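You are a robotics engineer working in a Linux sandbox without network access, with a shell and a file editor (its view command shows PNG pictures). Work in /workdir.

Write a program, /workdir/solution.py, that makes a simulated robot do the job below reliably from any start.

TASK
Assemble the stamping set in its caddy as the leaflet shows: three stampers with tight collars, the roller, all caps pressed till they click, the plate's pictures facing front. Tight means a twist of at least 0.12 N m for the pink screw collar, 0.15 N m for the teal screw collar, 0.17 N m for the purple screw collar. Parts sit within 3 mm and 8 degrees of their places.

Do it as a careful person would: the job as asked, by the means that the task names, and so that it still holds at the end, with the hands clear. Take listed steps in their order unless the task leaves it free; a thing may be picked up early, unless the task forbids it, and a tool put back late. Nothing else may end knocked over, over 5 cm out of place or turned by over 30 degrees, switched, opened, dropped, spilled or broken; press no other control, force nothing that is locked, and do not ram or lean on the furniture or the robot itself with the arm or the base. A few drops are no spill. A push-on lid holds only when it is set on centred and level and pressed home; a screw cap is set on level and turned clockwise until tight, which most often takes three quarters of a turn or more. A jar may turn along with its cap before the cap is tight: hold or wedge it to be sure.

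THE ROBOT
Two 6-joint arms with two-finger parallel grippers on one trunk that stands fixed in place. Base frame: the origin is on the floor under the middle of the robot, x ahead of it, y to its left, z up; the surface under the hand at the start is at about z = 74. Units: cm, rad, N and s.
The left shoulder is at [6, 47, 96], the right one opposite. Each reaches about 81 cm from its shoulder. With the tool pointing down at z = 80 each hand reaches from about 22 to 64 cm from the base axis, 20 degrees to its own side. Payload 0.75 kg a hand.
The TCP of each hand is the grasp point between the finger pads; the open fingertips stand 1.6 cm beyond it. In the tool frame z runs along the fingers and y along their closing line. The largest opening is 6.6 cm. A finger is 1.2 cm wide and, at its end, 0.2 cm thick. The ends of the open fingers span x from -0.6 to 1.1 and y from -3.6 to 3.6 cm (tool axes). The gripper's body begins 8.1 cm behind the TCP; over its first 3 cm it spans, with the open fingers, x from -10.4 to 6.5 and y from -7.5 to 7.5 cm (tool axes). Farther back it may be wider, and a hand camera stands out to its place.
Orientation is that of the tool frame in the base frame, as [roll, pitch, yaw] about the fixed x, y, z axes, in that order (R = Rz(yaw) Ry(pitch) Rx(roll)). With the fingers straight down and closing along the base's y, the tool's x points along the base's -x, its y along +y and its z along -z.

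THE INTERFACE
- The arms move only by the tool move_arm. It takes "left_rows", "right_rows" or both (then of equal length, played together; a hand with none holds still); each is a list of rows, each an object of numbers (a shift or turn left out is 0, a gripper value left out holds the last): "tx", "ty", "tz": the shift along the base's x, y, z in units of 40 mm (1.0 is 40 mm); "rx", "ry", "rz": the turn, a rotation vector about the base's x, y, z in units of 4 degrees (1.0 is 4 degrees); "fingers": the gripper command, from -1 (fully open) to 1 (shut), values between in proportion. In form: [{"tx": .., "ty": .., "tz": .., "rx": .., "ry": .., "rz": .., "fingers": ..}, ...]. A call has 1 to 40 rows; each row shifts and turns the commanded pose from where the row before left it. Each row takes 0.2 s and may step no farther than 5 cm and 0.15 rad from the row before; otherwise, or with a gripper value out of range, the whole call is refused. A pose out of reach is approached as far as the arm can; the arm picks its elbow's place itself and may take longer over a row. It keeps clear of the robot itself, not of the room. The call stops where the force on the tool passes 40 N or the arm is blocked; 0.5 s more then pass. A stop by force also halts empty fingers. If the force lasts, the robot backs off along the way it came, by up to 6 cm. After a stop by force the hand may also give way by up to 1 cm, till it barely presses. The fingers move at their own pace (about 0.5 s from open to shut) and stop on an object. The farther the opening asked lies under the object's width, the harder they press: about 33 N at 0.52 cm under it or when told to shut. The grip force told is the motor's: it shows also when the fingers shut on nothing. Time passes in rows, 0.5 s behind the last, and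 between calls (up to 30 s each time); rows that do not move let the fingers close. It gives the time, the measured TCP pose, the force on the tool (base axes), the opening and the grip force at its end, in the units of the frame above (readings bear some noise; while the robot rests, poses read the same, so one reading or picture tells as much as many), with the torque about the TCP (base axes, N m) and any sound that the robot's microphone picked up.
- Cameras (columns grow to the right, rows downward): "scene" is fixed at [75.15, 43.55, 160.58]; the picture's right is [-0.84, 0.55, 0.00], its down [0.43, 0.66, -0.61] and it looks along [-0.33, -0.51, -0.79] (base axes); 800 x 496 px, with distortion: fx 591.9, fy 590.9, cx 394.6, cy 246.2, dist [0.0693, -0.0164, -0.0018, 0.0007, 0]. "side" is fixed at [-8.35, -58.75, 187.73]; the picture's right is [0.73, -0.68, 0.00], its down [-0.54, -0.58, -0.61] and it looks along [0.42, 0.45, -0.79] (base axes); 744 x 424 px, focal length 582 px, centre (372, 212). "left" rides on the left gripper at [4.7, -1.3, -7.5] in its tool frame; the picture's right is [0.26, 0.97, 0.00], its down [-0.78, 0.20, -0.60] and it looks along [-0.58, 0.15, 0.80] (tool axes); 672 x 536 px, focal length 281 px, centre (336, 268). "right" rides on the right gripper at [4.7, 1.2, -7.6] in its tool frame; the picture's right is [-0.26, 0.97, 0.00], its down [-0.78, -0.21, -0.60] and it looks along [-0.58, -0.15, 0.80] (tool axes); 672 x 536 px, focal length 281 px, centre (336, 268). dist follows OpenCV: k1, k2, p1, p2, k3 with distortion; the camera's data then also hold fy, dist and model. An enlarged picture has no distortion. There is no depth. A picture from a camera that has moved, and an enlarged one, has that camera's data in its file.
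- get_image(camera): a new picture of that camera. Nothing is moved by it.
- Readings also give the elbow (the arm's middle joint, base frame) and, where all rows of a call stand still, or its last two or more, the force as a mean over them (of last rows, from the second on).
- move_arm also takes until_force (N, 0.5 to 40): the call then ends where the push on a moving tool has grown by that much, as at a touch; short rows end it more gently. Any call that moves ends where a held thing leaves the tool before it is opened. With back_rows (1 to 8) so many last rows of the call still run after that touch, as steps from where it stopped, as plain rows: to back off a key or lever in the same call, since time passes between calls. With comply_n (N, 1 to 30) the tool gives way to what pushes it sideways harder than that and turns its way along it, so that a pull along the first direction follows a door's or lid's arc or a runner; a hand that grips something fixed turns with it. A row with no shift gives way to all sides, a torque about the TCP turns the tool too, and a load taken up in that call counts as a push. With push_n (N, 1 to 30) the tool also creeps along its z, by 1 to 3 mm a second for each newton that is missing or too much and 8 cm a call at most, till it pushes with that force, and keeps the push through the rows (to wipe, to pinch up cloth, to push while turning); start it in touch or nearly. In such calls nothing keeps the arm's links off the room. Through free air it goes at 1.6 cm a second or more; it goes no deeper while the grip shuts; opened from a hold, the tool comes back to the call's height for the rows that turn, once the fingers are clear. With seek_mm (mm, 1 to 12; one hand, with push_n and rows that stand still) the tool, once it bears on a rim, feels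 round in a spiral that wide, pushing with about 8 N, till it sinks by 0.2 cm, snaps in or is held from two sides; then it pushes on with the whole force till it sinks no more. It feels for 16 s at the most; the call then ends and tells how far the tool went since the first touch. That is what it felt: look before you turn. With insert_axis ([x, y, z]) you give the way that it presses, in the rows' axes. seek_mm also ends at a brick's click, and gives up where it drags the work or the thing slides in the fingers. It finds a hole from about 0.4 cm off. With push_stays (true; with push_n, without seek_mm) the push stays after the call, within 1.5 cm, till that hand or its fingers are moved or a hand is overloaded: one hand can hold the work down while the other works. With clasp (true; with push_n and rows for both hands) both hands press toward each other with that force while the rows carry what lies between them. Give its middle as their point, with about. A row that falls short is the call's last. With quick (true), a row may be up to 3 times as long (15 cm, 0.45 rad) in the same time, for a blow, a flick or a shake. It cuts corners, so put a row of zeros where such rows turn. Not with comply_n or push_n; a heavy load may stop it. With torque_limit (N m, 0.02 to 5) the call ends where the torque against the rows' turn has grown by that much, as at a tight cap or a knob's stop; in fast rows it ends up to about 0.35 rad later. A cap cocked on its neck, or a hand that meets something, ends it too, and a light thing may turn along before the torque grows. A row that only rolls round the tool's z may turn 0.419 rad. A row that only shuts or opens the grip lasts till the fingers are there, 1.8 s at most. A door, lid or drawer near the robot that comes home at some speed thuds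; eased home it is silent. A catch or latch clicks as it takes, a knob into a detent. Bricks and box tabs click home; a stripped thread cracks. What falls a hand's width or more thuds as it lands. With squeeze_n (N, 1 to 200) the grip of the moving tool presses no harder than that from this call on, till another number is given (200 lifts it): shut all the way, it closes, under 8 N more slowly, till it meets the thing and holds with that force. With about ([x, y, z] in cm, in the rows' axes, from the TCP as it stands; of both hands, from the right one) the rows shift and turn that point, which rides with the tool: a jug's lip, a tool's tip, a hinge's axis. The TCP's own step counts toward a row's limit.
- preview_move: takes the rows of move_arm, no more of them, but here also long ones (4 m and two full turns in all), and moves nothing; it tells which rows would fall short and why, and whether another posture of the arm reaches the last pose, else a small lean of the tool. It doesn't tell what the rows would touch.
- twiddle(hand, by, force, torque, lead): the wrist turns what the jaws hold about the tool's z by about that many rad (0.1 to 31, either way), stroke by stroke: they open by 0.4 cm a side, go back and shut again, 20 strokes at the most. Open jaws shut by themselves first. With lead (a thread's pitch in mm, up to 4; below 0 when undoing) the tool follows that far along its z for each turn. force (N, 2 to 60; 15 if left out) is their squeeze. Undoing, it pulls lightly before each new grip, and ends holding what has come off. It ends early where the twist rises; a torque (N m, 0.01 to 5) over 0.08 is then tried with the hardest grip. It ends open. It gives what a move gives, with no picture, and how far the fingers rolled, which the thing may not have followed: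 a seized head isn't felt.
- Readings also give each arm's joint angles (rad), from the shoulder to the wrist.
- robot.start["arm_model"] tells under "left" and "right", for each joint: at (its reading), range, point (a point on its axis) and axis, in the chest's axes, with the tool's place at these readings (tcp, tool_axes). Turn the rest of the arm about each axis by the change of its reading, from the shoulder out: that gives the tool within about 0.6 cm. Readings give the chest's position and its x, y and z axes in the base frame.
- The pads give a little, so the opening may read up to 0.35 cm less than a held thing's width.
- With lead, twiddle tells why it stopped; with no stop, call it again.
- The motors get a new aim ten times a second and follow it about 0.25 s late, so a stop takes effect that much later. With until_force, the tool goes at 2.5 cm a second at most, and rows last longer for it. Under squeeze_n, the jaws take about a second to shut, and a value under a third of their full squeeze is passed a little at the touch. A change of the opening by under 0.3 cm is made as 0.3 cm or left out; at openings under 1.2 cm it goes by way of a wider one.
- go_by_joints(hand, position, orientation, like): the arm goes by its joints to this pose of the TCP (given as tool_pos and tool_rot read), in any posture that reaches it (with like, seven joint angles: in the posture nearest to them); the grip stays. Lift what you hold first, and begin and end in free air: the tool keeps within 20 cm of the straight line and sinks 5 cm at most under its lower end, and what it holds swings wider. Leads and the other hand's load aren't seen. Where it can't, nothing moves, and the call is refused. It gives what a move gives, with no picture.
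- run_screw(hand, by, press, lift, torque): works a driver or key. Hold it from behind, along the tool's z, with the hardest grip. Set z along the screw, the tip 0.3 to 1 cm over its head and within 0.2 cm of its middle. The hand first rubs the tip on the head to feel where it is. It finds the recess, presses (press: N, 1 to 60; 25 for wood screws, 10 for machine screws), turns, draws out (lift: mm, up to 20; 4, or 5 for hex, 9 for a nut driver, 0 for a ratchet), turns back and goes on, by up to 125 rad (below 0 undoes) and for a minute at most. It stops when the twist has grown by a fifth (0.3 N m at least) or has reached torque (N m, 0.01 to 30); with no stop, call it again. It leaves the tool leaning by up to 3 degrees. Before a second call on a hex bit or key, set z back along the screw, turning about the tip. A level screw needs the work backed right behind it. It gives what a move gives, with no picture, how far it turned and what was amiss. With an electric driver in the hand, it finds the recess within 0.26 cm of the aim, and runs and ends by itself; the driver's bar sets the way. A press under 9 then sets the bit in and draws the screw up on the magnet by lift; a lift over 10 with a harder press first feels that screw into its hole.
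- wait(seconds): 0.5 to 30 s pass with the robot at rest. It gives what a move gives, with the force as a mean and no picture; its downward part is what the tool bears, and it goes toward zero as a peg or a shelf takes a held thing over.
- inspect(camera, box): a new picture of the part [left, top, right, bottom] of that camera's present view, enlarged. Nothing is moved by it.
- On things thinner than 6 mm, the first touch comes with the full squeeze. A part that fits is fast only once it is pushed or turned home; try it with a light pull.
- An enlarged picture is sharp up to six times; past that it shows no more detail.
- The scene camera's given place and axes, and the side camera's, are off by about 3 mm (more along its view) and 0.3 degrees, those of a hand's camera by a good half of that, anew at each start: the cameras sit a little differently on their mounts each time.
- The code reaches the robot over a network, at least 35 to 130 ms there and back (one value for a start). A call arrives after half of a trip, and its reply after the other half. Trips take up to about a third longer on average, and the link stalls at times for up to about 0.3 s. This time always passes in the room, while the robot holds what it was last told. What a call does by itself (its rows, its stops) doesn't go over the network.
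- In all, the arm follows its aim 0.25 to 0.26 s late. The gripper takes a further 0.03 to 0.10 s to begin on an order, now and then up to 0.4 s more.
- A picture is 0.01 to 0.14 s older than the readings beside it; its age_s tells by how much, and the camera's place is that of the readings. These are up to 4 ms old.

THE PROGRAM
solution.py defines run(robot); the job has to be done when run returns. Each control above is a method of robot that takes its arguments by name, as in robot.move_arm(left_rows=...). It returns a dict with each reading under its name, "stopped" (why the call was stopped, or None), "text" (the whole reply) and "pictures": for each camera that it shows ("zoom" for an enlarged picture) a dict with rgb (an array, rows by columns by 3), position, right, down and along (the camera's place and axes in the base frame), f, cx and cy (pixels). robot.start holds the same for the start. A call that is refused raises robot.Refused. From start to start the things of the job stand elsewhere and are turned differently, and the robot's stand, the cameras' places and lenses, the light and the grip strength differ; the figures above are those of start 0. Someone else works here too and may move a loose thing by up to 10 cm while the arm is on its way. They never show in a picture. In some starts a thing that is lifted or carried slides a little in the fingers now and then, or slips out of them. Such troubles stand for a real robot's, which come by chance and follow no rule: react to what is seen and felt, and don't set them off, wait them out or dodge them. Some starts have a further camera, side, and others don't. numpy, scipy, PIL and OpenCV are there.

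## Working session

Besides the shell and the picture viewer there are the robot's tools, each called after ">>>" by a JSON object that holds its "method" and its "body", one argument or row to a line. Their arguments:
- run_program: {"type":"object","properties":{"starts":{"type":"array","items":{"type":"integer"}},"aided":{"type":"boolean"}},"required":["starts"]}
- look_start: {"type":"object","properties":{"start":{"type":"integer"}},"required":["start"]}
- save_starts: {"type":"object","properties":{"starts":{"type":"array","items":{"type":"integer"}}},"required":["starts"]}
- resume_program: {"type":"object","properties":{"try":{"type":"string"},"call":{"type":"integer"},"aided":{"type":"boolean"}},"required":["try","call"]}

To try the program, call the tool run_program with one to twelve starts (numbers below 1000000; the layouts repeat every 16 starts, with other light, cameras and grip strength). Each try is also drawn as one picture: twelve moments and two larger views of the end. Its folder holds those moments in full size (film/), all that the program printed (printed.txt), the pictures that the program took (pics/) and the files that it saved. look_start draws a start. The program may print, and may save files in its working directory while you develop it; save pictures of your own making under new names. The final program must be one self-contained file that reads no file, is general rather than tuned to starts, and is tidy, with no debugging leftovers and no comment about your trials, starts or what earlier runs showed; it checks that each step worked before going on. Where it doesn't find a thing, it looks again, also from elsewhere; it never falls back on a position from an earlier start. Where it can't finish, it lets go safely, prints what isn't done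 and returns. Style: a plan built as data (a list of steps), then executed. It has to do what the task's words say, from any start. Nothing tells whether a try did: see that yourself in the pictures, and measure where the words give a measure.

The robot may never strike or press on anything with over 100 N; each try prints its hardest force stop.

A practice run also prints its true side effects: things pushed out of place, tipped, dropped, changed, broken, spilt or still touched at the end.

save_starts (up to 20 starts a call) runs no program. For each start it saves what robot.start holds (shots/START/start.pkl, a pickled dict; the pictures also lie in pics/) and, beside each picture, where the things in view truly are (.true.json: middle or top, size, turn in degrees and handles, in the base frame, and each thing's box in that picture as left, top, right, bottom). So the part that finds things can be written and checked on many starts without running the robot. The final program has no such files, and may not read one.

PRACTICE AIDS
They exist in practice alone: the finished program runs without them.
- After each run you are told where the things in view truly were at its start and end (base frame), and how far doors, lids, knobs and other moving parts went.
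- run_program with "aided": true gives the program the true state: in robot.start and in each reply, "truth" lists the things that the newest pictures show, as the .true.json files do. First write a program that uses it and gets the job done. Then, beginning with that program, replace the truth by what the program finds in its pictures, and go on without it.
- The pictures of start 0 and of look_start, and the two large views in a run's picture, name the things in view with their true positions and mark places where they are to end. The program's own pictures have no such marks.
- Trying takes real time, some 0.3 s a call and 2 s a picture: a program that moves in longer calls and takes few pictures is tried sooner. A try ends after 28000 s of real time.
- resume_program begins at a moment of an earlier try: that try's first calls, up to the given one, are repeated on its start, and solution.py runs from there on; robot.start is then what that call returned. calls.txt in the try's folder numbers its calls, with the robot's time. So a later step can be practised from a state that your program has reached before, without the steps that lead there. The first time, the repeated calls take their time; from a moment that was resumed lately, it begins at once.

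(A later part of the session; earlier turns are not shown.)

```bash
cd /workdir && cat src/30_view.py src/35_caddy.py
```

```text
# ---------------------------------------------------------------- pictures

HUES = {'pink': (343, 22), 'teal': (183, 22), 'purple': (268, 20), 'yellow': (46, 12)}


def ramp(value, low, high):
    return np.clip((value - low) / (high - low), 0, 1)


def camera_of(picture):
    return make_pose(picture['position'], np.array([picture[k] for k in ('right', 'down', 'along')]).T)


def upright_pose(pose):
    """The pose with its axes made exactly square."""
    return make_pose(pose[:3, 3], Rotation.from_matrix(pose[:3, :3]).as_matrix())


class View:
    """A picture, the pose of its camera and the pixels that show nothing of use."""

    def __init__(self, picture, pose):
        self.rgb, self.pose = picture['rgb'], pose
        self.focal = np.array([picture['f'], picture.get('fy', picture['f'])])
        self.centre = np.array([picture['cx'], picture['cy']]) - 0.5
        if 'dist' in picture:
            matrix = np.array([[self.focal[0], 0, self.centre[0]], [0, self.focal[1], self.centre[1]], [0, 0, 1]])
            self.rgb = cv2.undistort(self.rgb, matrix, np.asarray(picture['dist'], float))
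        self.smooth = cv2.GaussianBlur(self.rgb.astype(np.float32), (0, 0), 0.8)
        self.clear = np.ones(self.rgb.shape[:2], np.uint8)
        self.maps = {}

    @property
    def eye(self):
        return self.pose[:3, 3]

    def local(self, points):
        return (points - self.eye) @ self.pose[:3, :3]

    def project(self, points):
        local = self.local(points)
        return local[..., :2] / np.maximum(local[..., 2:], 0.3) * self.focal + self.centre

    def scale(self, point):
        """Pixels per cm at this point."""
        return self.focal[0] / max(self.local(point)[2], 1.0)

    def on_level(self, pixels, height):
        rays = np.concatenate([(pixels - self.centre) / self.focal, np.ones_like(pixels[..., :1])], -1)
        rays = rays @ self.pose[:3, :3].T
        return self.eye + rays * (height - self.eye[2]) / np.minimum(rays[..., 2:], -1e-3)

    @staticmethod
    def sample(image, pixels):
        flat = np.clip(pixels, -1e4, 1e4).astype(np.float32).reshape(-1, pixels.shape[-2], 2)
        values = cv2.remap(image, flat, None, cv2.INTER_LINEAR)
        return values.reshape(pixels.shape[:-1] + image.shape[2:])

    def hide(self, points, margin, mask=None):
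        """Blanks the convex body with these corners, and margin pixels round it."""
        local = self.local(points)
        ahead, behind = local[local[:, 2] >= 0.5], local[local[:, 2] < 0.5]
        if not len(ahead):
            return
        share = (ahead[:, None, 2:] - 0.5) / (ahead[:, None, 2:] - behind[None, :, 2:])
        local = np.r_[ahead, (ahead[:, None] + share * (behind[None] - ahead[:, None])).reshape(-1, 3)]
        hull = cv2.convexHull(np.round(local[:, :2] / local[:, 2:] * self.focal + self.centre).astype(np.int32))
        mask = self.clear if mask is None else mask
        cv2.fillConvexPoly(mask, hull, 0)
        cv2.polylines(mask, [hull], True, 0, max(1, int(2 * margin)))

    def feature(self, name):
        """Map of a feature: 'light', 'warmth', or how much a pixel looks like a part's colour."""
        if name not in self.maps:
            self.maps[name] = self.compute(name).astype(np.float32)
        return self.maps[name]

    def compute(self, name):
        if name == 'hsv':
            return cv2.cvtColor(self.smooth / 255, cv2.COLOR_RGB2HSV)
        if name == 'light':
            return np.log(self.smooth.mean(2) + 15)
        if name == 'warmth':
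            return np.log((self.smooth[..., 0] + 15) / (self.smooth[..., 2] + 15))
        hue, saturation, value = np.moveaxis(self.feature('hsv'), 2, 0)
        middle, width = HUES[name]
        fitting = ramp(np.abs(wrap(hue - middle, 360)), 1.4 * width, 0.8 * width)
        pale, full = (0.44, 0.58) if name == 'yellow' else (0.14, 0.3)
        return fitting * ramp(saturation, pale, full) * ramp(saturation * value, 0.02, 0.05)


@dataclass
class Edges:
    """Points on a model's edges, the outward normals in the picture and what to look for there."""
    points: np.ndarray
    normals: np.ndarray
    style: np.ndarray
    colour: str = ''


OUTLINE, CREASE, DARKER, WARMER = range(4)


def edge_strength(view, edges, pixels):
    """How much each place along each normal (at half-pixel steps) looks like the edge sought."""
    def fall(values, gap):
        padded = np.pad(values, [(0, 0), (gap, gap)] + [(0, 0)] * (values.ndim - 2), 'edge')
        return padded[:, :-2 * gap], padded[:, 2 * gap:]

    if not edges.colour:
        darker = np.subtract(*fall(view.sample(view.feature('light'), pixels), 2))
        warmer = -np.subtract(*fall(view.sample(view.feature('warmth'), pixels), 2))
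        return np.where(edges.style[:, None] == DARKER, darker, warmer)
    inner, outer = fall(view.sample(view.smooth, pixels), 2)
    contrast = norm(inner - outer, axis=-1) / (0.5 * norm(inner + outer, axis=-1) + 50)
    on_outline = edges.style[:, None] == OUTLINE
    if edges.colour == 'pale':
        bluer = (inner - outer)[..., 2] / (0.5 * (inner + outer)[..., 2] + 30)
        greyer = -np.subtract(*fall(view.sample(view.feature('hsv')[..., 1].copy(), pixels), 2))
        return np.where(on_outline, 1.5 * (np.maximum(bluer, 0) + np.maximum(greyer, 0)), contrast)
    inside, outside = fall(view.sample(view.feature(edges.colour), pixels), 5)
    return contrast * np.where(on_outline, inside * (1 - 0.85 * outside), np.maximum(inside, outside))


def find_edges(view, edges, reach, clear):
    """Distances (pixels) along the normals to the picture's edges, and which were found and in view."""
    steps = np.arange(-np.ceil(reach) - 2.5, np.ceil(reach) + 2.6, 0.5)
    middles = view.project(edges.points)
    pixels = middles[:, None] + steps[:, None] * edges.normals[:, None]
    usable = view.sample(clear, pixels) > 0
    strength = edge_strength(view, edges, pixels)
    peaks = (strength >= np.roll(strength, 1, 1)) & (strength >= np.roll(strength, -1, 1))
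    peaks &= (np.abs(steps) <= reach) & np.roll(usable, 3, 1) & np.roll(usable, -3, 1)
    best = np.clip(np.argmax(strength * peaks * np.exp(-0.7 * (steps / reach) ** 2), 1), 1, len(steps) - 2)
    rows = np.arange(len(best))
    before, peak, after = (strength[rows, best + k] for k in (-1, 0, 1))
    offsets = steps[best] + 0.25 * np.clip((before - after) / np.minimum(before - 2 * peak + after, -1e-6), -1, 1)
    middle = len(steps) // 2
    in_view = usable[:, middle - 3] & usable[:, middle + 3] & (view.local(edges.points)[:, 2] > 2)
    return offsets, in_view & peaks[rows, best] & (peak > 0.025), in_view


@dataclass
class Fit:
    pose: np.ndarray
    information: np.ndarray
    support: float
    count: int


def fit_edges(views, model, pose, freedom, reaches, pivot=None, masks=None):
    """Fits a pose to the edges in the views.

    model(view, pose) gives the edges; freedom is the 6 x n matrix whose columns are the
    twists about the pivot, one standard deviation long, by which the pose may be off.
    """
    pivot = pose[:3, 3] if pivot is None else pivot
    start, amounts = shift(-pivot) @ pose, np.zeros(freedom.shape[1])
    masks = masks or [view.clear for view in views]
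    information, support, count = np.zeros((6, 6)), 0.0, 0
    for reach in reaches:
        slopes, offsets, count = [np.zeros((0, 6))], [np.zeros(0)], 0
        for view, clear in zip(views, masks):
            edges = model(view, pose)
            if not len(edges.points):
                continue
            offset, found, in_view = find_edges(view, edges, reach, clear)
            local, normals = view.local(edges.points[found]), edges.normals[found] * view.focal
            along = np.c_[normals, -(normals * local[:, :2]).sum(1) / local[:, 2]] / local[:, 2:]
            along = along @ view.pose[:3, :3].T
            slopes.append(np.c_[along, np.cross(edges.points[found] - pivot - freedom[:3] @ amounts, along)])
            offsets.append(offset[found])
            count += in_view.sum()
        slopes, offsets = np.concatenate(slopes), np.concatenate(offsets)
        design, change, width = slopes @ freedom, np.zeros_like(amounts), max(0.3 * reach, 0.6)
        weights = np.ones(len(offsets))
        for spread in (2 * width, width, width, width):
            weights = 1 / (1 + ((offsets - design @ change) / spread) ** 2) ** 2 / (2 * width) ** 2
            normal = design.T @ (design * weights[:, None]) + np.eye(len(amounts))
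            change = np.linalg.solve(normal, design.T @ (weights * offsets) - amounts)
        amounts = amounts + change
        twist = freedom @ amounts
        pose = make_pose(pivot + twist[:3], rotation_of(twist[3:])) @ start
        information = slopes.T @ (slopes * weights[:, None])
        support = (np.abs(offsets - design @ change) < 0.6 * reach).sum() / max(count, 1)
    return Fit(pose, information, support, count)


def best_placing(view, feature, points, signs, place, spread, tries=1500, rounds=5):
    """Searches by sampling for the placing at which a pattern of signs best matches a feature map.

    place(amounts) gives the poses of the pattern's points for rows of amounts.
    """
    random = np.random.default_rng(0)
    image = np.dstack([cv2.GaussianBlur(feature, (0, 0), 1.5), view.clear.astype(np.float32)])
    middle, scatter, best, score = np.zeros(len(spread)), np.diag(spread), None, -1.0
    for _ in range(rounds):
        amounts = middle + random.standard_normal((tries, len(spread))) @ scatter.T
        amounts[0] = middle if best is None else best
        values, seen = np.moveaxis(view.sample(image, view.project(apply(place(amounts), points))), -1, 0)
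        total = seen.sum(1, keepdims=True) + 1e-6
        values = values - (values * seen).sum(1, keepdims=True) / total
        pattern = signs - (signs * seen).sum(1, keepdims=True) / total
        scores = (values * pattern * seen).sum(1) / np.sqrt(
            (values ** 2 * seen).sum(1) * (pattern ** 2 * seen).sum(1) + 1.0)
        scores *= np.minimum(total[:, 0] / (0.35 * len(points)), 1)
        elite = amounts[np.argsort(-scores)[:25]]
        best, score = elite[0], scores.max()
        middle = elite[:5].mean(0)
        scatter = np.linalg.cholesky(np.cov(elite.T) + np.diag((0.02 * spread) ** 2))
    return best, score


# ---------------------------------------------------------------- the caddy and its board
# The caddy's frame lies in the middle of its top, x away from the robot.

CADDY_HALF, CADDY_HEIGHT, CHAMFER = np.array([5.31, 13.21]), 2.4, 0.23
BOARD_MIDDLE, BOARD_HALF, BOARD_HEIGHT = np.array([-5.0, 0.0]), np.array([14.9, 31.4]), 0.8
SOCKETS = {'pink': (-1.9, 10.3), 'teal': (-1.9, 3.9), 'purple': (-1.9, -3.3), 'yellow': (-1.9, -10.3)}
SOCKET_SIZES = {'pink': 1.11, 'teal': 1.51, 'purple': 1.91, 'yellow': 0.885}
SLOT_MIDDLE, SLOT_HALF = np.array([3.7, 0.5]), np.array([0.15, 3.05])
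TABLE_HEIGHT = 74.0


def side_points(middle, normal, distance, half_length, count):
    """Points along a straight side, each with that side's normal."""
    places = np.linspace(-half_length, half_length, count)[:, None] * np.cross(Z, normal)
    return np.c_[np.r_[middle, 0] + normal * distance + places, np.tile(normal, (count, 1))]


def rectangle_points(middle, half, corner, spacing):
    sides = []
    for axis, sign in itertools.product((0, 1), (-1, 1)):
        length = half[1 - axis] - corner
        if length > 0:
            sides.append(side_points(middle, sign * np.eye(3)[axis], half[axis], length, int(2 * length / spacing) + 2))
    return np.concatenate(sides)


def caddy_rim():
    """Points on the edges of the caddy's top, and the walls' outward normals."""
    holes = [rectangle_points(SLOT_MIDDLE, SLOT_HALF, 0.3, 0.7)]
    for colour, middle in SOCKETS.items():
        size = SOCKET_SIZES[colour]
        sides, half, count = (14, 0.0, 1) if colour == 'yellow' else (6, 0.42 * size, 4)
        holes += [side_points(middle, normal, size, half, count)
                  for normal in compass(np.arange(sides) * 2 * np.pi / sides)]
    rim = np.r_[rectangle_points((0, 0), CADDY_HALF, 1.4, 0.6), np.concatenate(holes) * [1, 1, 1, -1, -1, -1]]
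    return rim[:, :3], rim[:, 3:]


CADDY_RIM = caddy_rim()
BOARD_RIM = np.split(rectangle_points(BOARD_MIDDLE, BOARD_HALF, 1.4, 1.2), 2, 1)


def picture_normals(view, points, tangents, outward):
    """Unit normals in the picture of the edges through the points, on their outward side."""
    pixels = view.project(points)
    along = unit(view.project(points + 0.01 * tangents) - pixels)
    normals = along[:, ::-1] * [-1, 1]
    return normals * np.sign(((view.project(points + 0.01 * outward) - pixels) * normals).sum(1))[:, None]


def caddy_edges(view, pose):
    """The edges of the caddy and of the board under it."""
    eye = apply(inv(pose), view.eye[None])[0]
    points, walls = CADDY_RIM
    chamfer_seen = ((walls + Z) * (eye - points)).sum(1, keepdims=True) > 0
    top = points - CHAMFER * np.where(chamfer_seen, Z, walls)
    points, sides = BOARD_RIM
    side_seen = (sides * (eye - points)).sum(1, keepdims=True) > 0
    board = points - Z * (CADDY_HEIGHT + BOARD_HEIGHT / 2 * side_seen)
    points, outward = apply(pose, np.r_[top, board]), np.r_[walls, sides] @ pose[:3, :3].T
    style = np.r_[np.full(len(top), DARKER), np.full(len(board), WARMER)]
    return Edges(points, picture_normals(view, points, np.cross(Z, outward), outward), style)


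def caddy_pattern():
    """Points on the bright caddy (+1) and on the dark board and in the sockets (-1)."""
    top, board = rectangle_points((0, 0), CADDY_HALF, 1.0, 1.0), -CADDY_HEIGHT * Z
    bright = [top[:, :3] - top[:, 3:] * inset for inset in (0.5, 1.2)]
    dark = [top[:, :3] + top[:, 3:] * offset + board for offset in (2.2, 3.6)]
    ring = compass(np.arange(8) * np.pi / 4)
    for colour, middle in SOCKETS.items():
        bright.append(np.r_[middle, 0] + ring * (SOCKET_SIZES[colour] + 0.8))
        dark.append(np.r_[middle, 0] + ring * SOCKET_SIZES[colour] * 0.55)
    bright, dark = np.concatenate(bright), np.concatenate(dark)
    return np.r_[bright, dark], np.r_[np.ones(len(bright)), -np.ones(len(dark))]


CADDY_PATTERN = caddy_pattern()


def caddy_look(view):
    """High on the cream caddy, low on the grey board and on coloured things."""
    warmth = view.feature('warmth')
    return view.feature('light') + 2 * np.minimum(warmth, 0.15) - 2 * np.maximum(view.feature('hsv')[..., 1] - 0.25, 0)


def find_caddy(view):
    """The caddy's pose from a view of the whole table, or None."""
    height = TABLE_HEIGHT + BOARD_HEIGHT + CADDY_HEIGHT
    look, found = caddy_look(view), []
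    for x, y in itertools.product((36, 46, 56), (-22, -10, 2, 14)):
        def place(amounts):
            return shift(np.array([x, y, height]) + amounts * [1, 1, 0]) @ turn(Z, amounts[:, 2])
        amounts, score = best_placing(view, look, *CADDY_PATTERN, place, np.array([4, 4, 0.15]), 500, 4)
        found.append((score, place(amounts[None])[0]))
    score, pose = max(found, key=lambda item: item[0])
    fit = fit_edges([view], caddy_edges, pose, np.diag([1, 1, 0, 0, 0, 0.05]), (6, 4, 3, 2, 2))
    return fit.pose if score > 0.55 and fit.support > 0.35 else None


def register(view, caddy, covariance, mask=None):
    """Corrects the view's pose by the caddy's edges; gives the fit, or None if it is in doubt."""
    freedom = np.linalg.cholesky(covariance)
    doubt = view.focal[0] * np.sqrt(np.trace(covariance[3:, 3:])) + view.scale(caddy[:3, 3]) * np.sqrt(
        np.trace(covariance[:3, :3]))
    eye, camera = shift(view.eye), view.pose
    if doubt > 20:
        def place(amounts):
            return nudge(eye, amounts @ freedom.T) @ inv(eye) @ caddy
        amounts, score = best_placing(view, caddy_look(view), *CADDY_PATTERN, place, np.full(6, 1.2))
        if score < 0.6:
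            return None
        view.pose = caddy @ inv(place(amounts[None])[0]) @ camera
    reaches = [r for r in (14, 10, 7, 5) if r < 1.5 * doubt] + [4, 3, 2, 2]
    fit = fit_edges([view], caddy_edges, caddy, freedom, reaches, view.eye, None if mask is None else [mask])
    view.pose = caddy @ inv(fit.pose) @ view.pose
    surprise = norm(np.linalg.solve(freedom, twist_to(camera, view.pose)))
    if fit.count < 25 or fit.support < 0.4 or surprise > 7:
        view.pose = camera
        return None
    return fit
```

```bash
cd /workdir && cat src/40_parts.py dev/rig.py dev/dv.py; ls src; cat src/00*.py
```

```text
# ---------------------------------------------------------------- the parts
# A part's frame lies in the middle of its underside, z along its axis.

RING_POINTS = 48


def ring(radius, height, count=RING_POINTS, phase=0.0):
    return radius * compass(phase + np.arange(count) * 2 * np.pi / count) + height * Z


def frustum(low, low_radius, high, high_radius=None):
    return np.r_[ring(low_radius, low), ring(low_radius if high_radius is None else high_radius, high)]


@dataclass
class Grip:
    """Where the pads may close on a part: the height on its axis, the width there, a dislike."""
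    height: float
    width: float
    cost: float = 0.0


@dataclass
class Shape:
    """A stack of convex pieces, from the bottom up, with the rims that show inside its outline."""
    kind: str
    colour: str
    height: float
    pieces: list
    rims: list
    grips: list
    symmetry: float = 0.0

    def __post_init__(self):
        self.points = np.concatenate(self.pieces)
        self.radius = norm(self.points[:, :2], axis=1).max()
        self.middle = Z * self.height / 2
        self.spans = np.array([(p[:, 2].min(), p[:, 2].max(), norm(p[:, :2], axis=1).max()) for p in self.pieces])


def barrel_shape(colour, radius):
    corner, waist = (radius - 0.2) / np.cos(np.pi / 6), radius - 0.31
    pieces = [np.r_[ring(corner, 0.07, 6, np.pi / 6), ring(corner, 1.57, 6, np.pi / 6)], frustum(1.57, waist, 2.8),
              frustum(2.8, waist, 3.92, radius), frustum(3.92, radius, 5.1)]
    return Shape('barrel', colour, 5.2, pieces, [(5.1, radius - 0.195, 1)],
                 [Grip(4.3, 2 * radius), Grip(0.9, 2 * corner, 4.0)], np.pi / 3)


def jelly_shape(radius):
    body = radius - 0.2
    pieces = [frustum(0.08, radius, 0.79), frustum(0.79, body, 2.08), frustum(2.08, body, 2.33, 0.67 * body),
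              frustum(2.33, 0.67 * body, 2.5, 0.1 * body)]
    return Shape('jelly', 'pale', 2.5, pieces, [(0.79, radius, 1), (0.79, body, 1)],
                 [Grip(1.85, 2 * body), Grip(2.15, 2 * body, 0.6)])


def collar_shape(colour, radius):
    pieces = [frustum(0.01, radius, 1.11), frustum(1.11, radius - 0.505, 1.57)]
    return Shape('collar', colour, 1.6, pieces, [(1.57, radius - 0.795, 1)],
                 [Grip(0.85, 2 * radius), Grip(1.0, 2 * radius, 0.3), Grip(1.15, 2 * radius, 0.8)])


def cap_shape(colour, radius, height):
    body = np.r_[frustum(0.02, radius, height - 0.12), ring(radius - 0.13, height)]
    return Shape('cap', colour, height, [body], [], [Grip(h, 2 * radius, 2 * (h - 0.9)) for h in (0.9, 1.1, 1.3)])


def plate_shape():
    corners = [ring(0.4, 0, 16)[:, [2, 0, 1]] + [x, y, z]
               for x, y, z in itertools.product((-0.1, 0.1), (-2.6, 2.6), (0.4, 5.6))]
    return Shape('plate', 'blue', 6.0, [np.concatenate(corners)], [], [], 2 * np.pi)


def all_shapes():
    shapes = {}
    for colour, radius in (('pink', 1.3), ('teal', 1.7), ('purple', 2.1)):
        shapes[colour + ' barrel'] = barrel_shape(colour, radius)
        shapes[colour + ' jelly'] = jelly_shape(radius - 0.295)
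        shapes[colour + ' collar'] = collar_shape(colour, radius + 0.32)
        shapes[colour + ' cap'] = cap_shape(colour, radius + 0.155, 1.97)
    handle = [frustum(0.05, 0.895, 5.18), frustum(5.18, 1.9, 5.5), frustum(5.5, 0.795, 10.48),
              frustum(10.48, 0.39, 11.56)]
    shapes['handle'] = Shape('handle', 'yellow', 11.6, handle, [],
                             [Grip(7.0, 1.6), Grip(8.5, 1.6, 0.5), Grip(3.0, 1.8, 1.0)])
    shapes['roll'] = Shape('roll', 'pale', 4.8, [frustum(0.02, 1.8, 4.78)], [(4.78, 0.95, 1), (0.02, 0.95, -1)],
                           [Grip(2.6, 3.6), Grip(3.6, 3.6, 0.4)])
    shapes['end cap'] = cap_shape('yellow', 1.495, 1.2)
    shapes['plate'] = plate_shape()
    return shapes


SHAPES = all_shapes()


def outlines(view, shape, pose):
    """Each piece's outline in the picture: its corners in space and in pixels."""
    result = []
    for piece in shape.pieces:
        points = apply(pose, piece)
        pixels = view.project(points)
        order = cv2.convexHull(pixels.astype(np.float32), returnPoints=False)[:, 0]
        result.append((points[order], pixels[order]))
    return result


def depth_inside(corners, pixels):
    """How far the pixels lie inside a convex outline."""
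    inward = unit(np.roll(corners, -1, 0) - corners)[:, ::-1] * [-1, 1]
    return (pixels @ inward.T - (corners * inward).sum(1)).min(1)


def part_edges(shape, spacing=3.0):
    """The edge model of a part: its outline and the rims that face the camera."""
    def model(view, pose):
        hulls = outlines(view, shape, pose)
        eye_height = apply(inv(pose), view.eye[None])[0, 2]
        step = max(spacing, view.scale(pose[:3, 3]) * 0.1)
        points, normals, style = [], [], []
        for index, (corners, pixels) in enumerate(hulls):
            sides = np.roll(pixels, -1, 0) - pixels
            run = np.r_[0, np.cumsum(norm(sides, axis=1))]
            places = np.arange(step / 2, run[-1], step)
            side = np.searchsorted(run, places) - 1
            share = ((places - run[side]) / (run[side + 1] - run[side]))[:, None]
            along = corners[side] * (1 - share) + np.roll(corners, -1, 0)[side] * share
            outward = unit(sides[side])[:, ::-1] * [1, -1]
            beside = view.project(along) + outward
            free = np.ones(len(side), bool)
            for other, (_, outline) in enumerate(hulls):
                if other != index:
                    free &= depth_inside(outline, beside) < -0.3
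            points.append(along[free])
            normals.append(outward[free])
            style.append(np.full(free.sum(), OUTLINE))
        for height, radius, facing in shape.rims:
            if (eye_height - height) * facing > 0.3 * norm(view.eye - pose[:3, 3]):
                rim = apply(pose, ring(radius, height, 32))
                outward = rim - apply(pose, height * Z[None])
                points.append(rim)
                normals.append(picture_normals(view, rim, np.cross(pose[:3, 2], outward), outward))
                style.append(np.full(len(rim), CREASE))
        return Edges(np.concatenate(points), np.concatenate(normals), np.concatenate(style), shape.colour)
    return model


import pickle, time
np.set_printoptions(precision=2, suppress=True, linewidth=200)
NAMES={'pink stamper barrel':'pink barrel','teal stamper barrel':'teal barrel','purple stamper barrel':'purple barrel','small jelly head':'pink jelly','medium jelly head':'teal jelly','large jelly head':'purple jelly','pink screw collar':'pink collar','teal screw collar':'teal collar','purple screw collar':'purple collar','pink dust cap':'pink cap','teal dust cap':'teal cap','purple dust cap':'purple cap','roller handle':'handle','refill roll':'roll','yellow end cap':'end cap','winter picture plate':'plate'}
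LOG=open('log.txt','w')
def say(*a): print(*a,file=LOG,flush=True)
class Rig:
    def __init__(s,robot,state=None):
        s.link=Link(robot); s.pics=[]
        if state:
            hs,s.caddy=pickle.load(open(state,'rb')); s.hands={}
            for n,(a,b) in hs.items():
                h=s.hands[n]=Hand.__new__(Hand); h.__dict__.update(a); h.link=s.link; h.model=ArmModel.__new__(ArmModel); h.model.__dict__.update(b)
        else:
            s.hands={h:Hand(s.link,h) for h in('left','right')}
            p=robot.start['pictures']['scene']; c=find_caddy(View(p,upright_pose(camera_of(p))))
            s.caddy=shift(np.r_[np.round((c[:2,3]-[53.5,-2])/5)*5+[53.5,-2],77.2])
            for h in s.hands.values(): h.anchor()
        s.n=0 if state else 2; call=s.link.call
        def counted(c,**k):
            s.n+=1; r=call(c,**k)
            t=[l for l in r.get('text','').split('\n') if not l.startswith(('left_','right_','time','chest','truth','stop')) and 'joints allow' not in l]
            if r.get('stopped') or (t and c not in('get_image','inspect')): say('   #%d'%s.n,c,'stopped:',r.get('stopped'),'|',' / '.join(t)[:400])
            if 'truth' in r: s.tr.update({NAMES.get(t['name'],t['name']):t for t in r['truth']})
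            return r
        s.tr={NAMES.get(t['name'],t['name']):t for t in robot.start.get('truth',[])}; s.link.call=counted
    def save(s,tag):
        pickle.dump(({n:({k:v for k,v in h.__dict__.items() if k not in('link','model')},h.model.__dict__) for n,h in s.hands.items()},s.caddy),open(f'state_{tag}.pkl','wb'))
        pickle.dump(s.pics,open('pics.pkl','wb')); say('SAVED',tag,'at call',s.n)
    def T(s,name,show=True):
        t=s.tr[name]
        if show: say('  truth',name,t['centre'],'yaw',t['yaw'],'tilt',t['tilt'],t['foot_top_z'])
        return shift(np.array(t['centre'])-SHAPES[name].middle)@turn(Z,rad(t['yaw']+30*('barrel' in name)+90*(name=='plate')))
    def look(s,h,tag=''):
        pic=s.link.picture(h.name); q=h.q; pose,cov=h.model.predict(q); v=View(pic,pose)
        tool=h.model.tool(q)
        for sg in(-1,1): v.hide(apply(tool,finger_corners(h.opening,sg)),6)
        f=register(v,s.caddy,cov)
        if f: h.model.learn(q,v.pose,f.information); h.fix=v.pose@inv(h.model.predict(q)[0])
        e=twist_to(pose,v.pose)
        if not f or norm(e[:3])>.2: say('look',h.name,tag,f and '%.2f %d'%(f.support,f.count),e[:3],np.degrees(e[3:]))
        s.keep(pic,v.pose,tag,h); return v
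    def keep(s,pic,pose,tag,h=None):
        d={k:v for k,v in pic.items() if k!='rgb'}; d['png']=cv2.imencode('.png',pic['rgb'])[1]
        s.pics.append(dict(pic=d,pose=pose,tag=tag,tool=h and h.pose,opening=h and h.opening,truth=dict(s.tr),caddy=s.caddy))
    def zoom(s,p,tag,size=14,cam='scene'):
        if not hasattr(s,'cams'): s.cams={}
        if cam not in s.cams: s.cams[cam]=s.link.picture(cam)
        pic=s.cams[cam]; v=View(pic,upright_pose(camera_of(pic))); u=v.project(np.array(p,float)); r=max(size*v.scale(np.array(p))/2,42)
        pic=s.link.picture(cam,[u[0]-r*1.6,u[1]-r,u[0]+r*1.6,u[1]+r]); s.keep(pic,v.pose,tag)
    def go(s,h,T,lift=0.12):
        h.fix=np.eye(4); q=h.solve(T); assert within_limits(q),q
        up=np.array([0,-lift,0,0,lift*.7,0]); h.follow([np.clip(h.aim+up,JOINT_LOW,JOINT_HIGH),np.clip(q+up,JOINT_LOW,JOINT_HIGH),q-h.lag])
    def az(s,h,p): return heading(np.array(p)-h.model.shoulder)
    def at(s,h,p,tilt,roll=0,daz=0): return shift(np.array(p,float))@tool_frame(s.az(h,p)+rad(daz),rad(tilt),rad(roll))@shift(-PAD)
    def park(s,h):
        sg=1 if h.name=='left' else -1; s.go(h,s.at(h,(24,sg*27,102),0),0.05)
    def calibrate(s,h):
        sg=1 if h.name=='left' else -1
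        for d,t,r,daz in(((-9,8,15),15,0,0),((-6,6,10),25,-40*sg,10*sg),((-6,10,9),10,50*sg,0),((-2,2,10),35,0,-20*sg),((-8,16,10),0,-80*sg,0),((-10,0,10),20,40*sg,0)):
            T=s.at(h,s.caddy[:3,3]+np.array(d)*[1,sg,1],t,r,daz)
            if within_limits(h.solve(T)): s.go(h,T,0.05); s.look(h,'cal')
        say(h.name,'cal',np.degrees(h.model.calibration[:6]),h.model.calibration[12:15],h.model.calibration[18:])
    def st(s,h,tag=''):
        T=h.pose; say('  ',tag,'pad',apply(T,PAD[None])[0],'F',h.reading('contact_force'),'M',h.reading('moment'),'w %.2f'%h.opening,'g',h.reading('grip_force'),'q-aim',((h.q-h.aim)*1e3).round())
    def pick(s,h,name,height,tilt,goal,hg=None,squeeze=200,roll=0,width=None):
        say('PICK',name,'call',s.n); hg=hg or h; sh=SHAPES[name]; s.link.picture('scene'); B=s.T(name)
        az=s.az(h,goal[:3,3]); G=shift(height*Z)@tool_frame(az,rad(tilt),rad(roll))@shift(-PAD); d=wrap(s.az(h,B[:3,3])-az-heading(B[:3,0]))
        if sh.symmetry: d=np.round(d/sh.symmetry)*sh.symmetry
        d=next(d+k*np.pi/3 for k in(0,1,-1,2,-2) if within_limits(h.solve(B@turn(Z,d+k*np.pi/3)@G@shift(np.array([0,-6.,0])[:,None]*Z))).all())
        K=turn(Z,d); w=width or sh.grips[0].width
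        h.set_fingers(min(6.6,w+2)); s.go(h,B@K@G@shift(-6*Z),.15); s.look(h,'pre '+name); h.glide(B@K@G@shift(-1.5*Z)); h.land(B@K@G,tries=2,tolerance=.1); s.look(h,'at '+name)
        h.set_fingers(0,squeeze_n=squeeze); s.st(h,'closed'); s.look(h,'closed '+name); B2=s.T(name); H=inv(h.pose)@make_pose(B2[:3,3],(B@K)[:3,:3])
        h.glide(shift(5*Z)@h.pose); s.look(h,'lifted '+name); s.T(name); say('  expect',apply(h.pose@H,sh.middle[None])[0],'w',h.opening); return H
    def over(s,h,name,H,goal):
        sh=SHAPES[name]; s.go(h,shift(2*Z)@goal@inv(H),.17); s.look(h,'hover '+name); B=s.T(name); e=apply(B,sh.middle[None])[0]-apply(h.pose@H,sh.middle[None])[0]; say('  diff',e)
        H[:]=inv(h.pose)@shift(e)@h.pose@H
        say('  land',h.land(shift(.3*Z)@goal@inv(H),H[:3,3])); s.look(h,'low '+name); s.T(name)
    def down(s,h,name,H,goal,steps):
        for k in steps:
            h.play([h.solve(shift(-k*Z)@goal@inv(H))-h.lag]*3); say('   cmd %.2f foot'%-k,(h.pose@H)[:3,3]-goal[:3,3],'F',h.reading('contact_force'))
        s.look(h,'down '+name); s.T(name)
    def push(s,h,name,H,goal,forces):
        q=h.q
        for F in forces:
            J=jacobian(q); h.play([q-h.lag+J[:3].T@(-F*Z)/100/JOINT_STIFFNESS]*3); say('   push %.0f foot'%F,(h.pose@H)[:3,3]-goal[:3,3],'F',h.reading('contact_force'))
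            if h.link.reading['stopped']: break
        s.look(h,'pushed '+name); s.T(name); h.follow([h.q-h.lag])
    def release(s,h,name):
        h.follow([h.q-h.lag]); h.set_fingers(min(6.6,h.opening+1.4),squeeze_n=200); p=h.pose; h.glide(p@shift(-5*Z)); s.look(h,'after '+name); B=s.T(name); s.zoom(B[:3,3],'after '+name,10,'side'); s.save(name.replace(' ','_')); return B
from lib import *
import pickle,time,glob,json
from util import load,truth,sheet
np.set_printoptions(precision=2,suppress=True,linewidth=200)
def dots(im,uv,col=(0,255,0),r=1.):
    for u in np.clip(uv,-1e3,1e4): cv2.circle(im,(int(u[0]*16),int(u[1]*16)),int(16*r),col,-1,cv2.LINE_AA,4)
    return im
def shot(s,cam='scene'):
    p=pickle.load(open(f'/workdir/shots/{s}/start.pkl','rb'))['pictures'][cam]
    return View(p,upright_pose(camera_of(p)))
def pics(run):
    P=pickle.load(open(glob.glob(f'/workdir/runs/{run:03d}_*/pics.pkl')[0],'rb'))
    for p in P: p['pic']['rgb']=cv2.imdecode(p['pic']['png'],1)
    return P
def tag(im,t):
    im=np.ascontiguousarray(im).copy(); cv2.putText(im,t,(4,14),0,.5,(255,255,0),1,cv2.LINE_AA); return im
10_geometry.py
20_arm.py
30_view.py
35_caddy.py
40_parts.py
50_hand.pycat: 'src/00*.py': No such file or directory
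```

```bash
cd /workdir && cat dev/m1.py dev/m2.py dev/m3.py dev/util.py dev/shp.py; cat runs/012_start1/log.txt | tail -50
```

```text
def run(robot):
    s=Rig(robot); L,R=s.hands['left'],s.hands['right']
    s.park(R); s.calibrate(L); s.park(L); s.calibrate(R); s.park(R); s.save('cal')
    # touch
    for tilt,p in((0,(46,12.5-1.2,74.8+2.4)),(30,(50.5,2,77.2))):
        p=np.array(p) if tilt else np.array([44.3,5,77.2])
        L.set_fingers(0); T=s.at(L,p+3*Z,tilt); s.go(L,T); s.look(L,'touch'); say('land',L.land(s.at(L,p+1.8*Z,tilt))); s.st(L)
        a=L.aim.copy(); J=jacobian(L.q); d=np.linalg.solve(J,np.r_[-Z,0,0,0])
        for k in list(np.arange(.3,2.5,.3))+[3,4,5,6]:
            L.play([a+d*k]*3); s.st(L,'%.1f'%k); J=jacobian(L.q); J[:3]/=100
            say('       tau',J.T@np.r_[L.reading('contact_force'),L.reading('moment')])
            if L.link.reading['stopped']: break
        s.look(L,'pressed'); L.follow([a-d]); s.st(L,'up'); L.anchor(); s.st(L,'anchored')
        L.follow([a+d*4],1.0,until_force=5); s.st(L,'until 5'); say('   aim before',(L.aim-a)/d)
        L.play([L.aim]*3); s.st(L,'still'); L.follow([L.aim-3*d]); s.st(L,'up3'); L.anchor(); s.st(L,'anchored')
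    s.save('touch')
    # barrel
    L.set_fingers(6.6); B=s.T('purple barrel'); sock=s.caddy@shift(np.r_[SOCKETS['purple'],0])
    az=s.az(L,sock[:3,3]); G=shift(4.3*Z)@tool_frame(az,rad(28))@shift(-PAD)
    k=min(range(6),key=lambda k:abs(wrap(heading(B[:3,0])+k*np.pi/3+az-s.az(L,B[:3,3])))); B=B@turn(Z,k*np.pi/3)
    s.go(L,B@G@shift(-6*Z)); s.look(L,'pre barrel'); L.glide(B@G@shift(-2*Z)); s.look(L,'near barrel'); say('land',L.land(B@G,tries=2))
    s.look(L,'at barrel'); L.set_fingers(0); s.st(L,'closed'); s.look(L,'closed'); B2=s.T('purple barrel'); H=inv(L.pose)@B2@turn(Z,k*np.pi/3)
    L.glide(shift(5*Z)@L.pose); s.st(L,'lifted'); s.look(L,'lifted'); s.T('purple barrel'); say('expect',apply(L.pose@H,2.6*Z[None]))
    s.go(L,shift(2*Z)@sock@inv(H)); s.look(L,'hover barrel'); s.T('purple barrel'); say('expect',apply(L.pose@H,2.6*Z[None]))
    say('land',L.land(shift(.4*Z)@sock@inv(H),H[:3,3])); s.look(L,'low barrel'); s.T('purple barrel'); say('expect',apply(L.pose@H,2.6*Z[None]))
    s.zoom(sock[:3,3]+2*Z,'barrel over socket'); s.zoom(sock[:3,3]+2*Z,'barrel over socket',cam='side')
    a=L.aim.copy(); d=np.linalg.solve(jacobian(L.q),np.r_[-Z,0,0,0])
    for k in (.6,1.2,1.8,2.4,3,3.6):
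        L.play([a+d*k]*3); s.st(L,'%.1f'%k); say('      foot',(L.pose@H)[:3,3])
    s.look(L,'seated'); s.T('purple barrel')
    L.follow([L.q-L.lag]); L.set_fingers(5.6); s.st(L,'open'); L.glide(L.pose@shift(-5*Z)); s.look(L,'after barrel'); s.T('purple barrel'); s.save('barrel')
def run(robot):
    s=Rig(robot,'/workdir/runs/010_start1/state_touch.pkl'); L,R=s.hands['left'],s.hands['right']; s.n=74
    sock=s.caddy@shift(np.r_[SOCKETS['purple'],0])
    n='purple barrel'; H=s.pick(L,n,4.3,28,sock); s.over(L,n,H,sock); s.down(L,n,H,sock,(.3,.8,1.3,1.7,2.1,2.5)); s.push(L,n,H,sock,(5,10,15)); B=s.release(L,n)
    top=shift(np.r_[sock[:2,3],B[2,3]+5.2])
    n='purple jelly'; H=s.pick(L,n,2.0,28,top,squeeze=12); s.over(L,n,H,top); s.down(L,n,H,top,(.2,.5,.8,1.1,1.4)); J=s.release(L,n); s.park(L)
    n='purple collar'; H=s.pick(R,n,.85,0,top); g=shift(1.2*Z)@top; s.over(R,n,H,g); s.down(R,n,H,top,(-1,-.5,0,.3,.6,.9,1.2)); s.save('collar_on')
    for i in range(6):
        r=s.link.call('twiddle',hand='right',by=1.57,force=20,torque=.2,lead=2); R.aim=R.q-R.lag; s.st(R,'tw'); s.look(R,'twiddled'); s.T(n); s.T('purple barrel')
    R.glide(R.pose@shift(-5*Z)); s.look(R,'after collar'); s.T(n); s.zoom(top[:3,3],'after collar',10,'side'); s.save('collar')
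def run(robot):
    s=Rig(robot); L,R=s.hands['left'],s.hands['right']
    s.park(R); s.calibrate(L); s.park(L); s.calibrate(R); s.park(R); s.link.picture('side'); s.link.picture('scene')
    for h,st in ((L,[((40,20,88),0,0),((50,20,88),0,60),((48,14,87),15,-60),((36,8,86),0,-30),((36,24,86),0,120),((42,2,86),15,60),((52,12,88),30,0),((34,16,87),0,-110),((56,8,88),35,-30),((56,22,87),25,0)]),
                 (R,[((40,-24,86),0,0),((50,-24,88),0,60),((46,-18,86),15,-60),((36,-26,86),0,-90),((42,-28,85),0,120),((54,-24,91),20,0),((38,-10,87),10,30),((54,-18,90),30,-20),((58,-30,91),20,-50)])):
        for i,(p,t,r) in enumerate(st):
            T=s.at(h,p,t,r)
            if not within_limits(h.solve(T)): continue
            s.go(h,T,.05); v=s.look(h,'st')
            for n in SHAPES:
                B=s.T(n,False); c=apply(B,SHAPES[n].middle[None])[0]; u=v.project(apply(B,SHAPES[n].points)); lo,hi=u.min(0),u.max(0)
                if norm(c-v.eye)>25 or (lo<8).any() or (hi>[664,528]).any() or v.sample(v.clear,u[None]).mean()<.9: continue
                m=(lo+hi)/2; r=max((hi-lo).max()*.62,50); pic=s.link.picture(h.name,[max(m[0]-r*1.25,0),max(m[1]-r,0),min(m[0]+r*1.25,672),min(m[1]+r,536)]); s.keep(pic,v.pose,n,h)
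        s.park(h)
    s.save('shapes')
import json, numpy as np, cv2, pickle, glob
from PIL import Image
def load(path):
    path=path.replace('.png','').replace('.json','')
    c=json.load(open(path+'.json'))
    for k in ('position','right','down','along','dist'):
        if k in c: c[k]=np.array(c[k],float)
    c['rgb']=np.array(Image.open(path+'.png').convert('RGB'))
    return c
def Rc(c): return np.array([c['right'],c['down'],c['along']]).T
def K(c): return np.array([[c['f'],0,c['cx']],[0,c.get('fy',c['f']),c['cy']],[0,0,1.]])
def ray(c,uv):
    uv=np.array(uv,float).reshape(-1,1,2)
    n=cv2.undistortPoints(uv,K(c),c.get('dist',np.zeros(5))).reshape(-1,2)
    return np.c_[n,np.ones(len(n))]@Rc(c).T
def onz(c,uv,z):
    d=ray(c,uv); t=(z-c['position'][2])/d[:,2]
    return c['position']+d*t[:,None]
def proj(c,P):
    P=(np.array(P,float).reshape(-1,3)-c['position'])@Rc(c)
    return cv2.projectPoints(P,np.zeros(3),np.zeros(3),K(c),c.get('dist',np.zeros(5)))[0].reshape(-1,2)
def truth(s):
    T={}
    for f in glob.glob(f'/workdir/shots/{s}/pics/*.true.json'):
        for t in json.load(open(f))['things']: T[t['name']]=t
    return T
def ortho(c,z,x0,x1,y0,y1,s):
    # picture: up = +x, left = +y
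    xs=x1-(np.arange(int((x1-x0)*s))+.5)/s; ys=y1-(np.arange(int((y1-y0)*s))+.5)/s
    X,Y=np.meshgrid(xs,ys,indexing='ij')
    uv=proj(c,np.c_[X.ravel(),Y.ravel(),np.full(X.size,z)]).reshape(X.shape+(2,)).astype(np.float32)
    return cv2.remap(c['rgb'],uv[...,0],uv[...,1],cv2.INTER_CUBIC)
def sheet(ims,cols,path,scale=1):
    ims=[Image.fromarray(i) if isinstance(i,np.ndarray) else i for i in ims]
    if scale!=1: ims=[i.resize((int(i.width*scale),int(i.height*scale)),Image.LANCZOS) for i in ims]
    w=max(i.width for i in ims);h=max(i.height for i in ims)
    W=Image.new('RGB',(w*cols,h*((len(ims)+cols-1)//cols)))
    for j,i in enumerate(ims): W.paste(i,((j%cols)*w,(j//cols)*h))
    W.save(path)
def grid(im,x0,x1,y0,y1,s,step=1):
    im=im.copy()
    for x in np.arange(np.ceil(x0),x1,step):
        v=int((x1-x)*s); cv2.line(im,(0,v),(12,v),(255,255,0),1); cv2.putText(im,'%g'%x,(14,v+4),0,.35,(255,255,0),1)
    for y in np.arange(np.ceil(y0),y1,step):
        u=int((y1-y)*s); cv2.line(im,(u,0),(u,12),(255,255,0),1); cv2.putText(im,'%g'%y,(u-6,24),0,.35,(255,255,0),1)
    return im
def plot(series,w=520,h=260,title=''):
    im=np.full((h,w,3),255,np.uint8); cols=[(0,0,0),(220,0,0),(0,150,0),(0,0,220),(200,120,0),(160,0,160),(0,160,160)]
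    al=np.concatenate([np.ravel(s) for s in series]); lo,hi=al.min(),al.max()+1e-9
    for t in np.linspace(lo,hi,5):
        y=int(h-10-(t-lo)/(hi-lo)*(h-30)); cv2.line(im,(40,y),(w,y),(225,225,225)); cv2.putText(im,'%.1f'%t,(0,y+3),0,.35,(0,0,0))
    for s,c in zip(series,cols):
        P=np.c_[45+np.arange(len(s))*(w-55)/max(len(s)-1,1),h-10-(np.array(s)-lo)/(hi-lo)*(h-30)].astype(int)
        cv2.polylines(im,[P],False,c,1,cv2.LINE_AA)
        for p in P: cv2.circle(im,tuple(int(v) for v in p),2,c,-1)
    cv2.putText(im,title,(50,12),0,.45,(0,0,0)); return im
from dv import *
import lib
from scipy.optimize import least_squares
NAMES={'pink stamper barrel':'pink barrel','teal stamper barrel':'teal barrel','purple stamper barrel':'purple barrel','small jelly head':'pink jelly','medium jelly head':'teal jelly','large jelly head':'purple jelly','pink screw collar':'pink collar','teal screw collar':'teal collar','purple screw collar':'purple collar','pink dust cap':'pink cap','teal dust cap':'teal cap','purple dust cap':'purple cap','roller handle':'handle','refill roll':'roll','yellow end cap':'end cap','winter picture plate':'plate'}
def tpose(n,t): return shift(np.array(t['centre'])-SHAPES[n].middle)@turn(Z,rad(t['yaw']+30*('barrel' in n)+90*(n=='plate')))
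def cases():
    out=[]
    for p in pics(13):
        if p['tag'] in SHAPES: n=p['tag']; out.append((n,View(p['pic'],p['pose']),tpose(n,p['truth'][n]),'hand'))
    for s in (10,11,6,15):
        for (cam,name),(t,pic) in pickle.load(open(f'../runs/007_start{s}/zooms.pkl','rb')).items():
            if name in NAMES and t['tilt']<3: n=NAMES[name]; out.append((n,View(pic,upright_pose(camera_of(pic))),tpose(n,t),cam))
    return out
def freedom(v,T,lat,depth,tilt,yaw):
    a=unit(T[:3,3]-v.eye); b=unit(np.cross(a,Z)); F=np.zeros((6,6)); F[:3,:3]=np.c_[b*lat,np.cross(a,b)*lat,a*depth]; F[3:,3:]=np.diag([tilt,tilt,yaw]); return F
def overlay(v,shape,T,size=300):
    e=part_edges(shape)(v,T); uv=v.project(e.points); im=v.rgb.copy(); off,found,inv_=find_edges(v,e,3,v.clear)
    lo,hi=uv.min(0),uv.max(0); m=(lo+hi)/2; r=(hi-lo).max()*.6; k=size/2/r
    im=cv2.warpAffine(im,np.array([[k,0,size/2-k*m[0]],[0,k,size/2-k*m[1]]]),(size,size),flags=cv2.INTER_CUBIC); u=(uv-m)*k+size/2
    dots(im,u[found],(0,255,0),.7); dots(im,u[~found&inv_],(255,0,0),.7); return im
def fitted():
    R=[]
    for n,v,T,cam in cases():
        if n=='plate': continue
        sh=SHAPES[n]; sc=v.scale(T[:3,3]); hand=cam=='hand'
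        if not hand:
            ev=v.feature(sh.colour) if sh.colour!='pale' else np.log(v.smooth[...,2]+20)
            m=np.zeros(ev.shape,np.uint8)
            for _,px in outlines(v,sh,T): cv2.fillConvexPoly(m,px.round().astype(np.int32),1)
            big=cv2.dilate(m,np.ones((13,13))); K=m/m.sum()-(big-m)/(big-m).sum(); ys,xs=np.nonzero(big); r=int(sc*1.3)
            P=cv2.copyMakeBorder(ev,r,r,r,r,cv2.BORDER_REPLICATE)[ys.min():ys.max()+2*r+1,xs.min():xs.max()+2*r+1]
            S=cv2.matchTemplate(P,K[ys.min():ys.max()+1,xs.min():xs.max()+1].astype(np.float32),cv2.TM_CCORR); j=np.unravel_index(S.argmax(),S.shape)
            T=shift(v.pose[:3,:2]@(np.array(j[::-1])-r)/sc)@T
        F=freedom(v,T,.3,.06 if hand else .3,.003,.03)
        f=fit_edges([v],part_edges(sh),T,F,(.3*sc,.2*sc,.12*sc,.08*sc,3,3) if hand else (6,4,3,3)); R.append((n,v,T,cam,f))
    return R
if __name__=='__main__':
    R=fitted()
    for n,v,T,cam,f in R:
        if cam=='hand': print(n,'%.2f'%f.support,twist_to(T,f.pose)[:3],'%.1f'%np.degrees(twist_to(T,f.pose)[5]))
    sheet([tag(overlay(v,SHAPES[n],f.pose),n+' %.2f'%f.support) for n,v,T,cam,f in sorted(R,key=lambda r:r[0].split()[-1]) if cam=='hand'][:30],6,'../tmp/a.png')
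   cmd -1.40 foot [ 0.34 -0.23 -0.47] F [-3.   2.8  8.1]
  truth purple jelly [46.8, -5.4, 81.6] yaw 170.0 tilt 14 [79.8, 83.4]
  truth purple jelly [46.8, -5.5, 81.6] yaw 170.0 tilt 14 [79.8, 83.4]
SAVED purple_jelly at call 139
PICK purple collar call 140
  truth purple collar [39.5, -21.2, 75.6] yaw -90.0 tilt 0 [74.8, 76.4]
   closed pad [ 39.55 -21.33  75.47] F [2.4 1.1 6. ] M [-0.18  0.08 -0.03] w 4.76 g 32.8 q-aim [ 3.  8.  0. -6.  1.  8.]
  truth purple collar [39.5, -21.2, 75.6] yaw -90.0 tilt 1 [74.8, 76.5]
  truth purple collar [38.8, -21.7, 79.2] yaw -90.0 tilt 2 [78.3, 80.1]
  expect [ 38.62 -21.49  79.19] w 4.76
  truth purple collar [46.4, -5.5, 84.8] yaw -82.0 tilt 1 [83.9, 85.6]
  diff [ 0.16 -0.18  0.09]
  land [-0.14 -0.11 -0.34]
  truth purple collar [46.5, -5.4, 82.7] yaw -82.0 tilt 1 [81.9, 83.5]
   cmd 1.00 foot [-0.15 -0.05  1.22] F [-9.6 -9.5 -0.7]
   cmd 0.50 foot [-0.08  0.04  1.13] F [-11.6 -11.7   1.6]
   cmd 0.00 foot [0.1  0.3  1.01] F [1.9 1.9 2.5]
   cmd -0.30 foot [0.12 0.3  0.7 ] F [1.7 1.7 3.3]
   cmd -0.60 foot [0.15 0.31 0.61] F [-1.5 -2.8  6.6]
   cmd -0.90 foot [0.23 0.35 0.57] F [2.6 1.3 8.3]
   cmd -1.20 foot [0.28 0.39 0.47] F [1.3 0.9 9.5]
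  truth purple collar [46.9, -4.9, 82.0] yaw -82.0 tilt 5 [81.0, 83.1]
SAVED collar_on at call 167
   #168 twiddle stopped: None | fingers rolled: 1.571 / strokes: 2
   tw pad [46.94 -5.26 81.3 ] F [0.7 1.4 1.5] M [-0.01  0.11  0.04] w 6.61 g 0.1 q-aim [-1. 20. 13. -5. -2. -7.]
  truth purple collar [47.5, -6.0, 81.6] yaw -156.0 tilt 43 [78.7, 84.4]
  truth purple barrel [46.7, -5.4, 78.2] yaw -93.0 tilt 0 [75.6, 80.8]
   #170 twiddle stopped: the grip shut on nothing | fingers rolled: 0.89 / strokes: 2
   tw pad [47.06 -5.4  80.09] F [-9.5 -8.5  2.2] M [ 0.09 -0.1  -0.04] w 4.96 g 18.9 q-aim [-1. 20. 13. -5. -2. -7.]
  truth purple collar [46.9, -6.7, 81.3] yaw 158.0 tilt 60 [78.1, 84.5]
  truth purple barrel [46.7, -5.4, 78.2] yaw -90.0 tilt 0 [75.6, 80.8]
   #172 twiddle stopped: the jaws are shut, and hold nothing | fingers rolled: 0.0 / strokes: 0
   tw pad [47.02 -5.38 80.08] F [-2.2 -2.2  3.6] M [ 0.03 -0.04  0.03] w 4.93 g 20.7 q-aim [-1. 20. 13. -5. -2. -7.]
  truth purple collar [46.9, -6.7, 81.3] yaw 157.0 tilt 59 [78.1, 84.5]
  truth purple barrel [46.7, -5.4, 78.2] yaw -90.0 tilt 1 [75.6, 80.8]
   #174 twiddle stopped: the jaws are shut, and hold nothing | fingers rolled: 0.0 / strokes: 0
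   tw pad [47.02 -5.37 80.06] F [-4.  -3.3  3.1] M [ 0.11 -0.11  0.  ] w 4.93 g 20.7 q-aim [-1. 20. 13. -5. -2. -7.]
  truth purple collar [47.0, -6.7, 81.3] yaw 156.0 tilt 59 [78.2, 84.4]
  truth purple barrel [46.7, -5.4, 78.2] yaw -90.0 tilt 1 [75.6, 80.9]
   #176 twiddle stopped: the jaws are shut, and hold nothing | fingers rolled: 0.0 / strokes: 0
   tw pad [47.01 -5.37 80.07] F [-3.  -2.4  3.3] M [ 0.08 -0.06 -0.01] w 4.93 g 21.0 q-aim [-1. 20. 13. -5. -2. -7.]
  truth purple collar [47.0, -6.7, 81.3] yaw 155.0 tilt 58 [78.2, 84.4]
  truth purple barrel [46.7, -5.4, 78.2] yaw -91.0 tilt 1 [75.6, 80.9]
   #178 twiddle stopped: the jaws are shut, and hold nothing | fingers rolled: 0.0 / strokes: 0
   tw pad [46.99 -5.42 80.08] F [-10.9 -10.7   1.3] M [ 0.24 -0.09  0.02] w 4.93 g 20.6 q-aim [-1. 20. 13. -5. -2. -7.]
  truth purple collar [46.9, -6.7, 81.3] yaw 155.0 tilt 58 [78.2, 84.4]
  truth purple barrel [46.7, -5.4, 78.2] yaw -91.0 tilt 1 [75.6, 80.9]
look right after collar None [0. 0. 0.] [0. 0. 0.]
  truth purple collar [46.6, -7.2, 84.3] yaw 161.0 tilt 58 [81.1, 87.4]
SAVED collar at call 182
```

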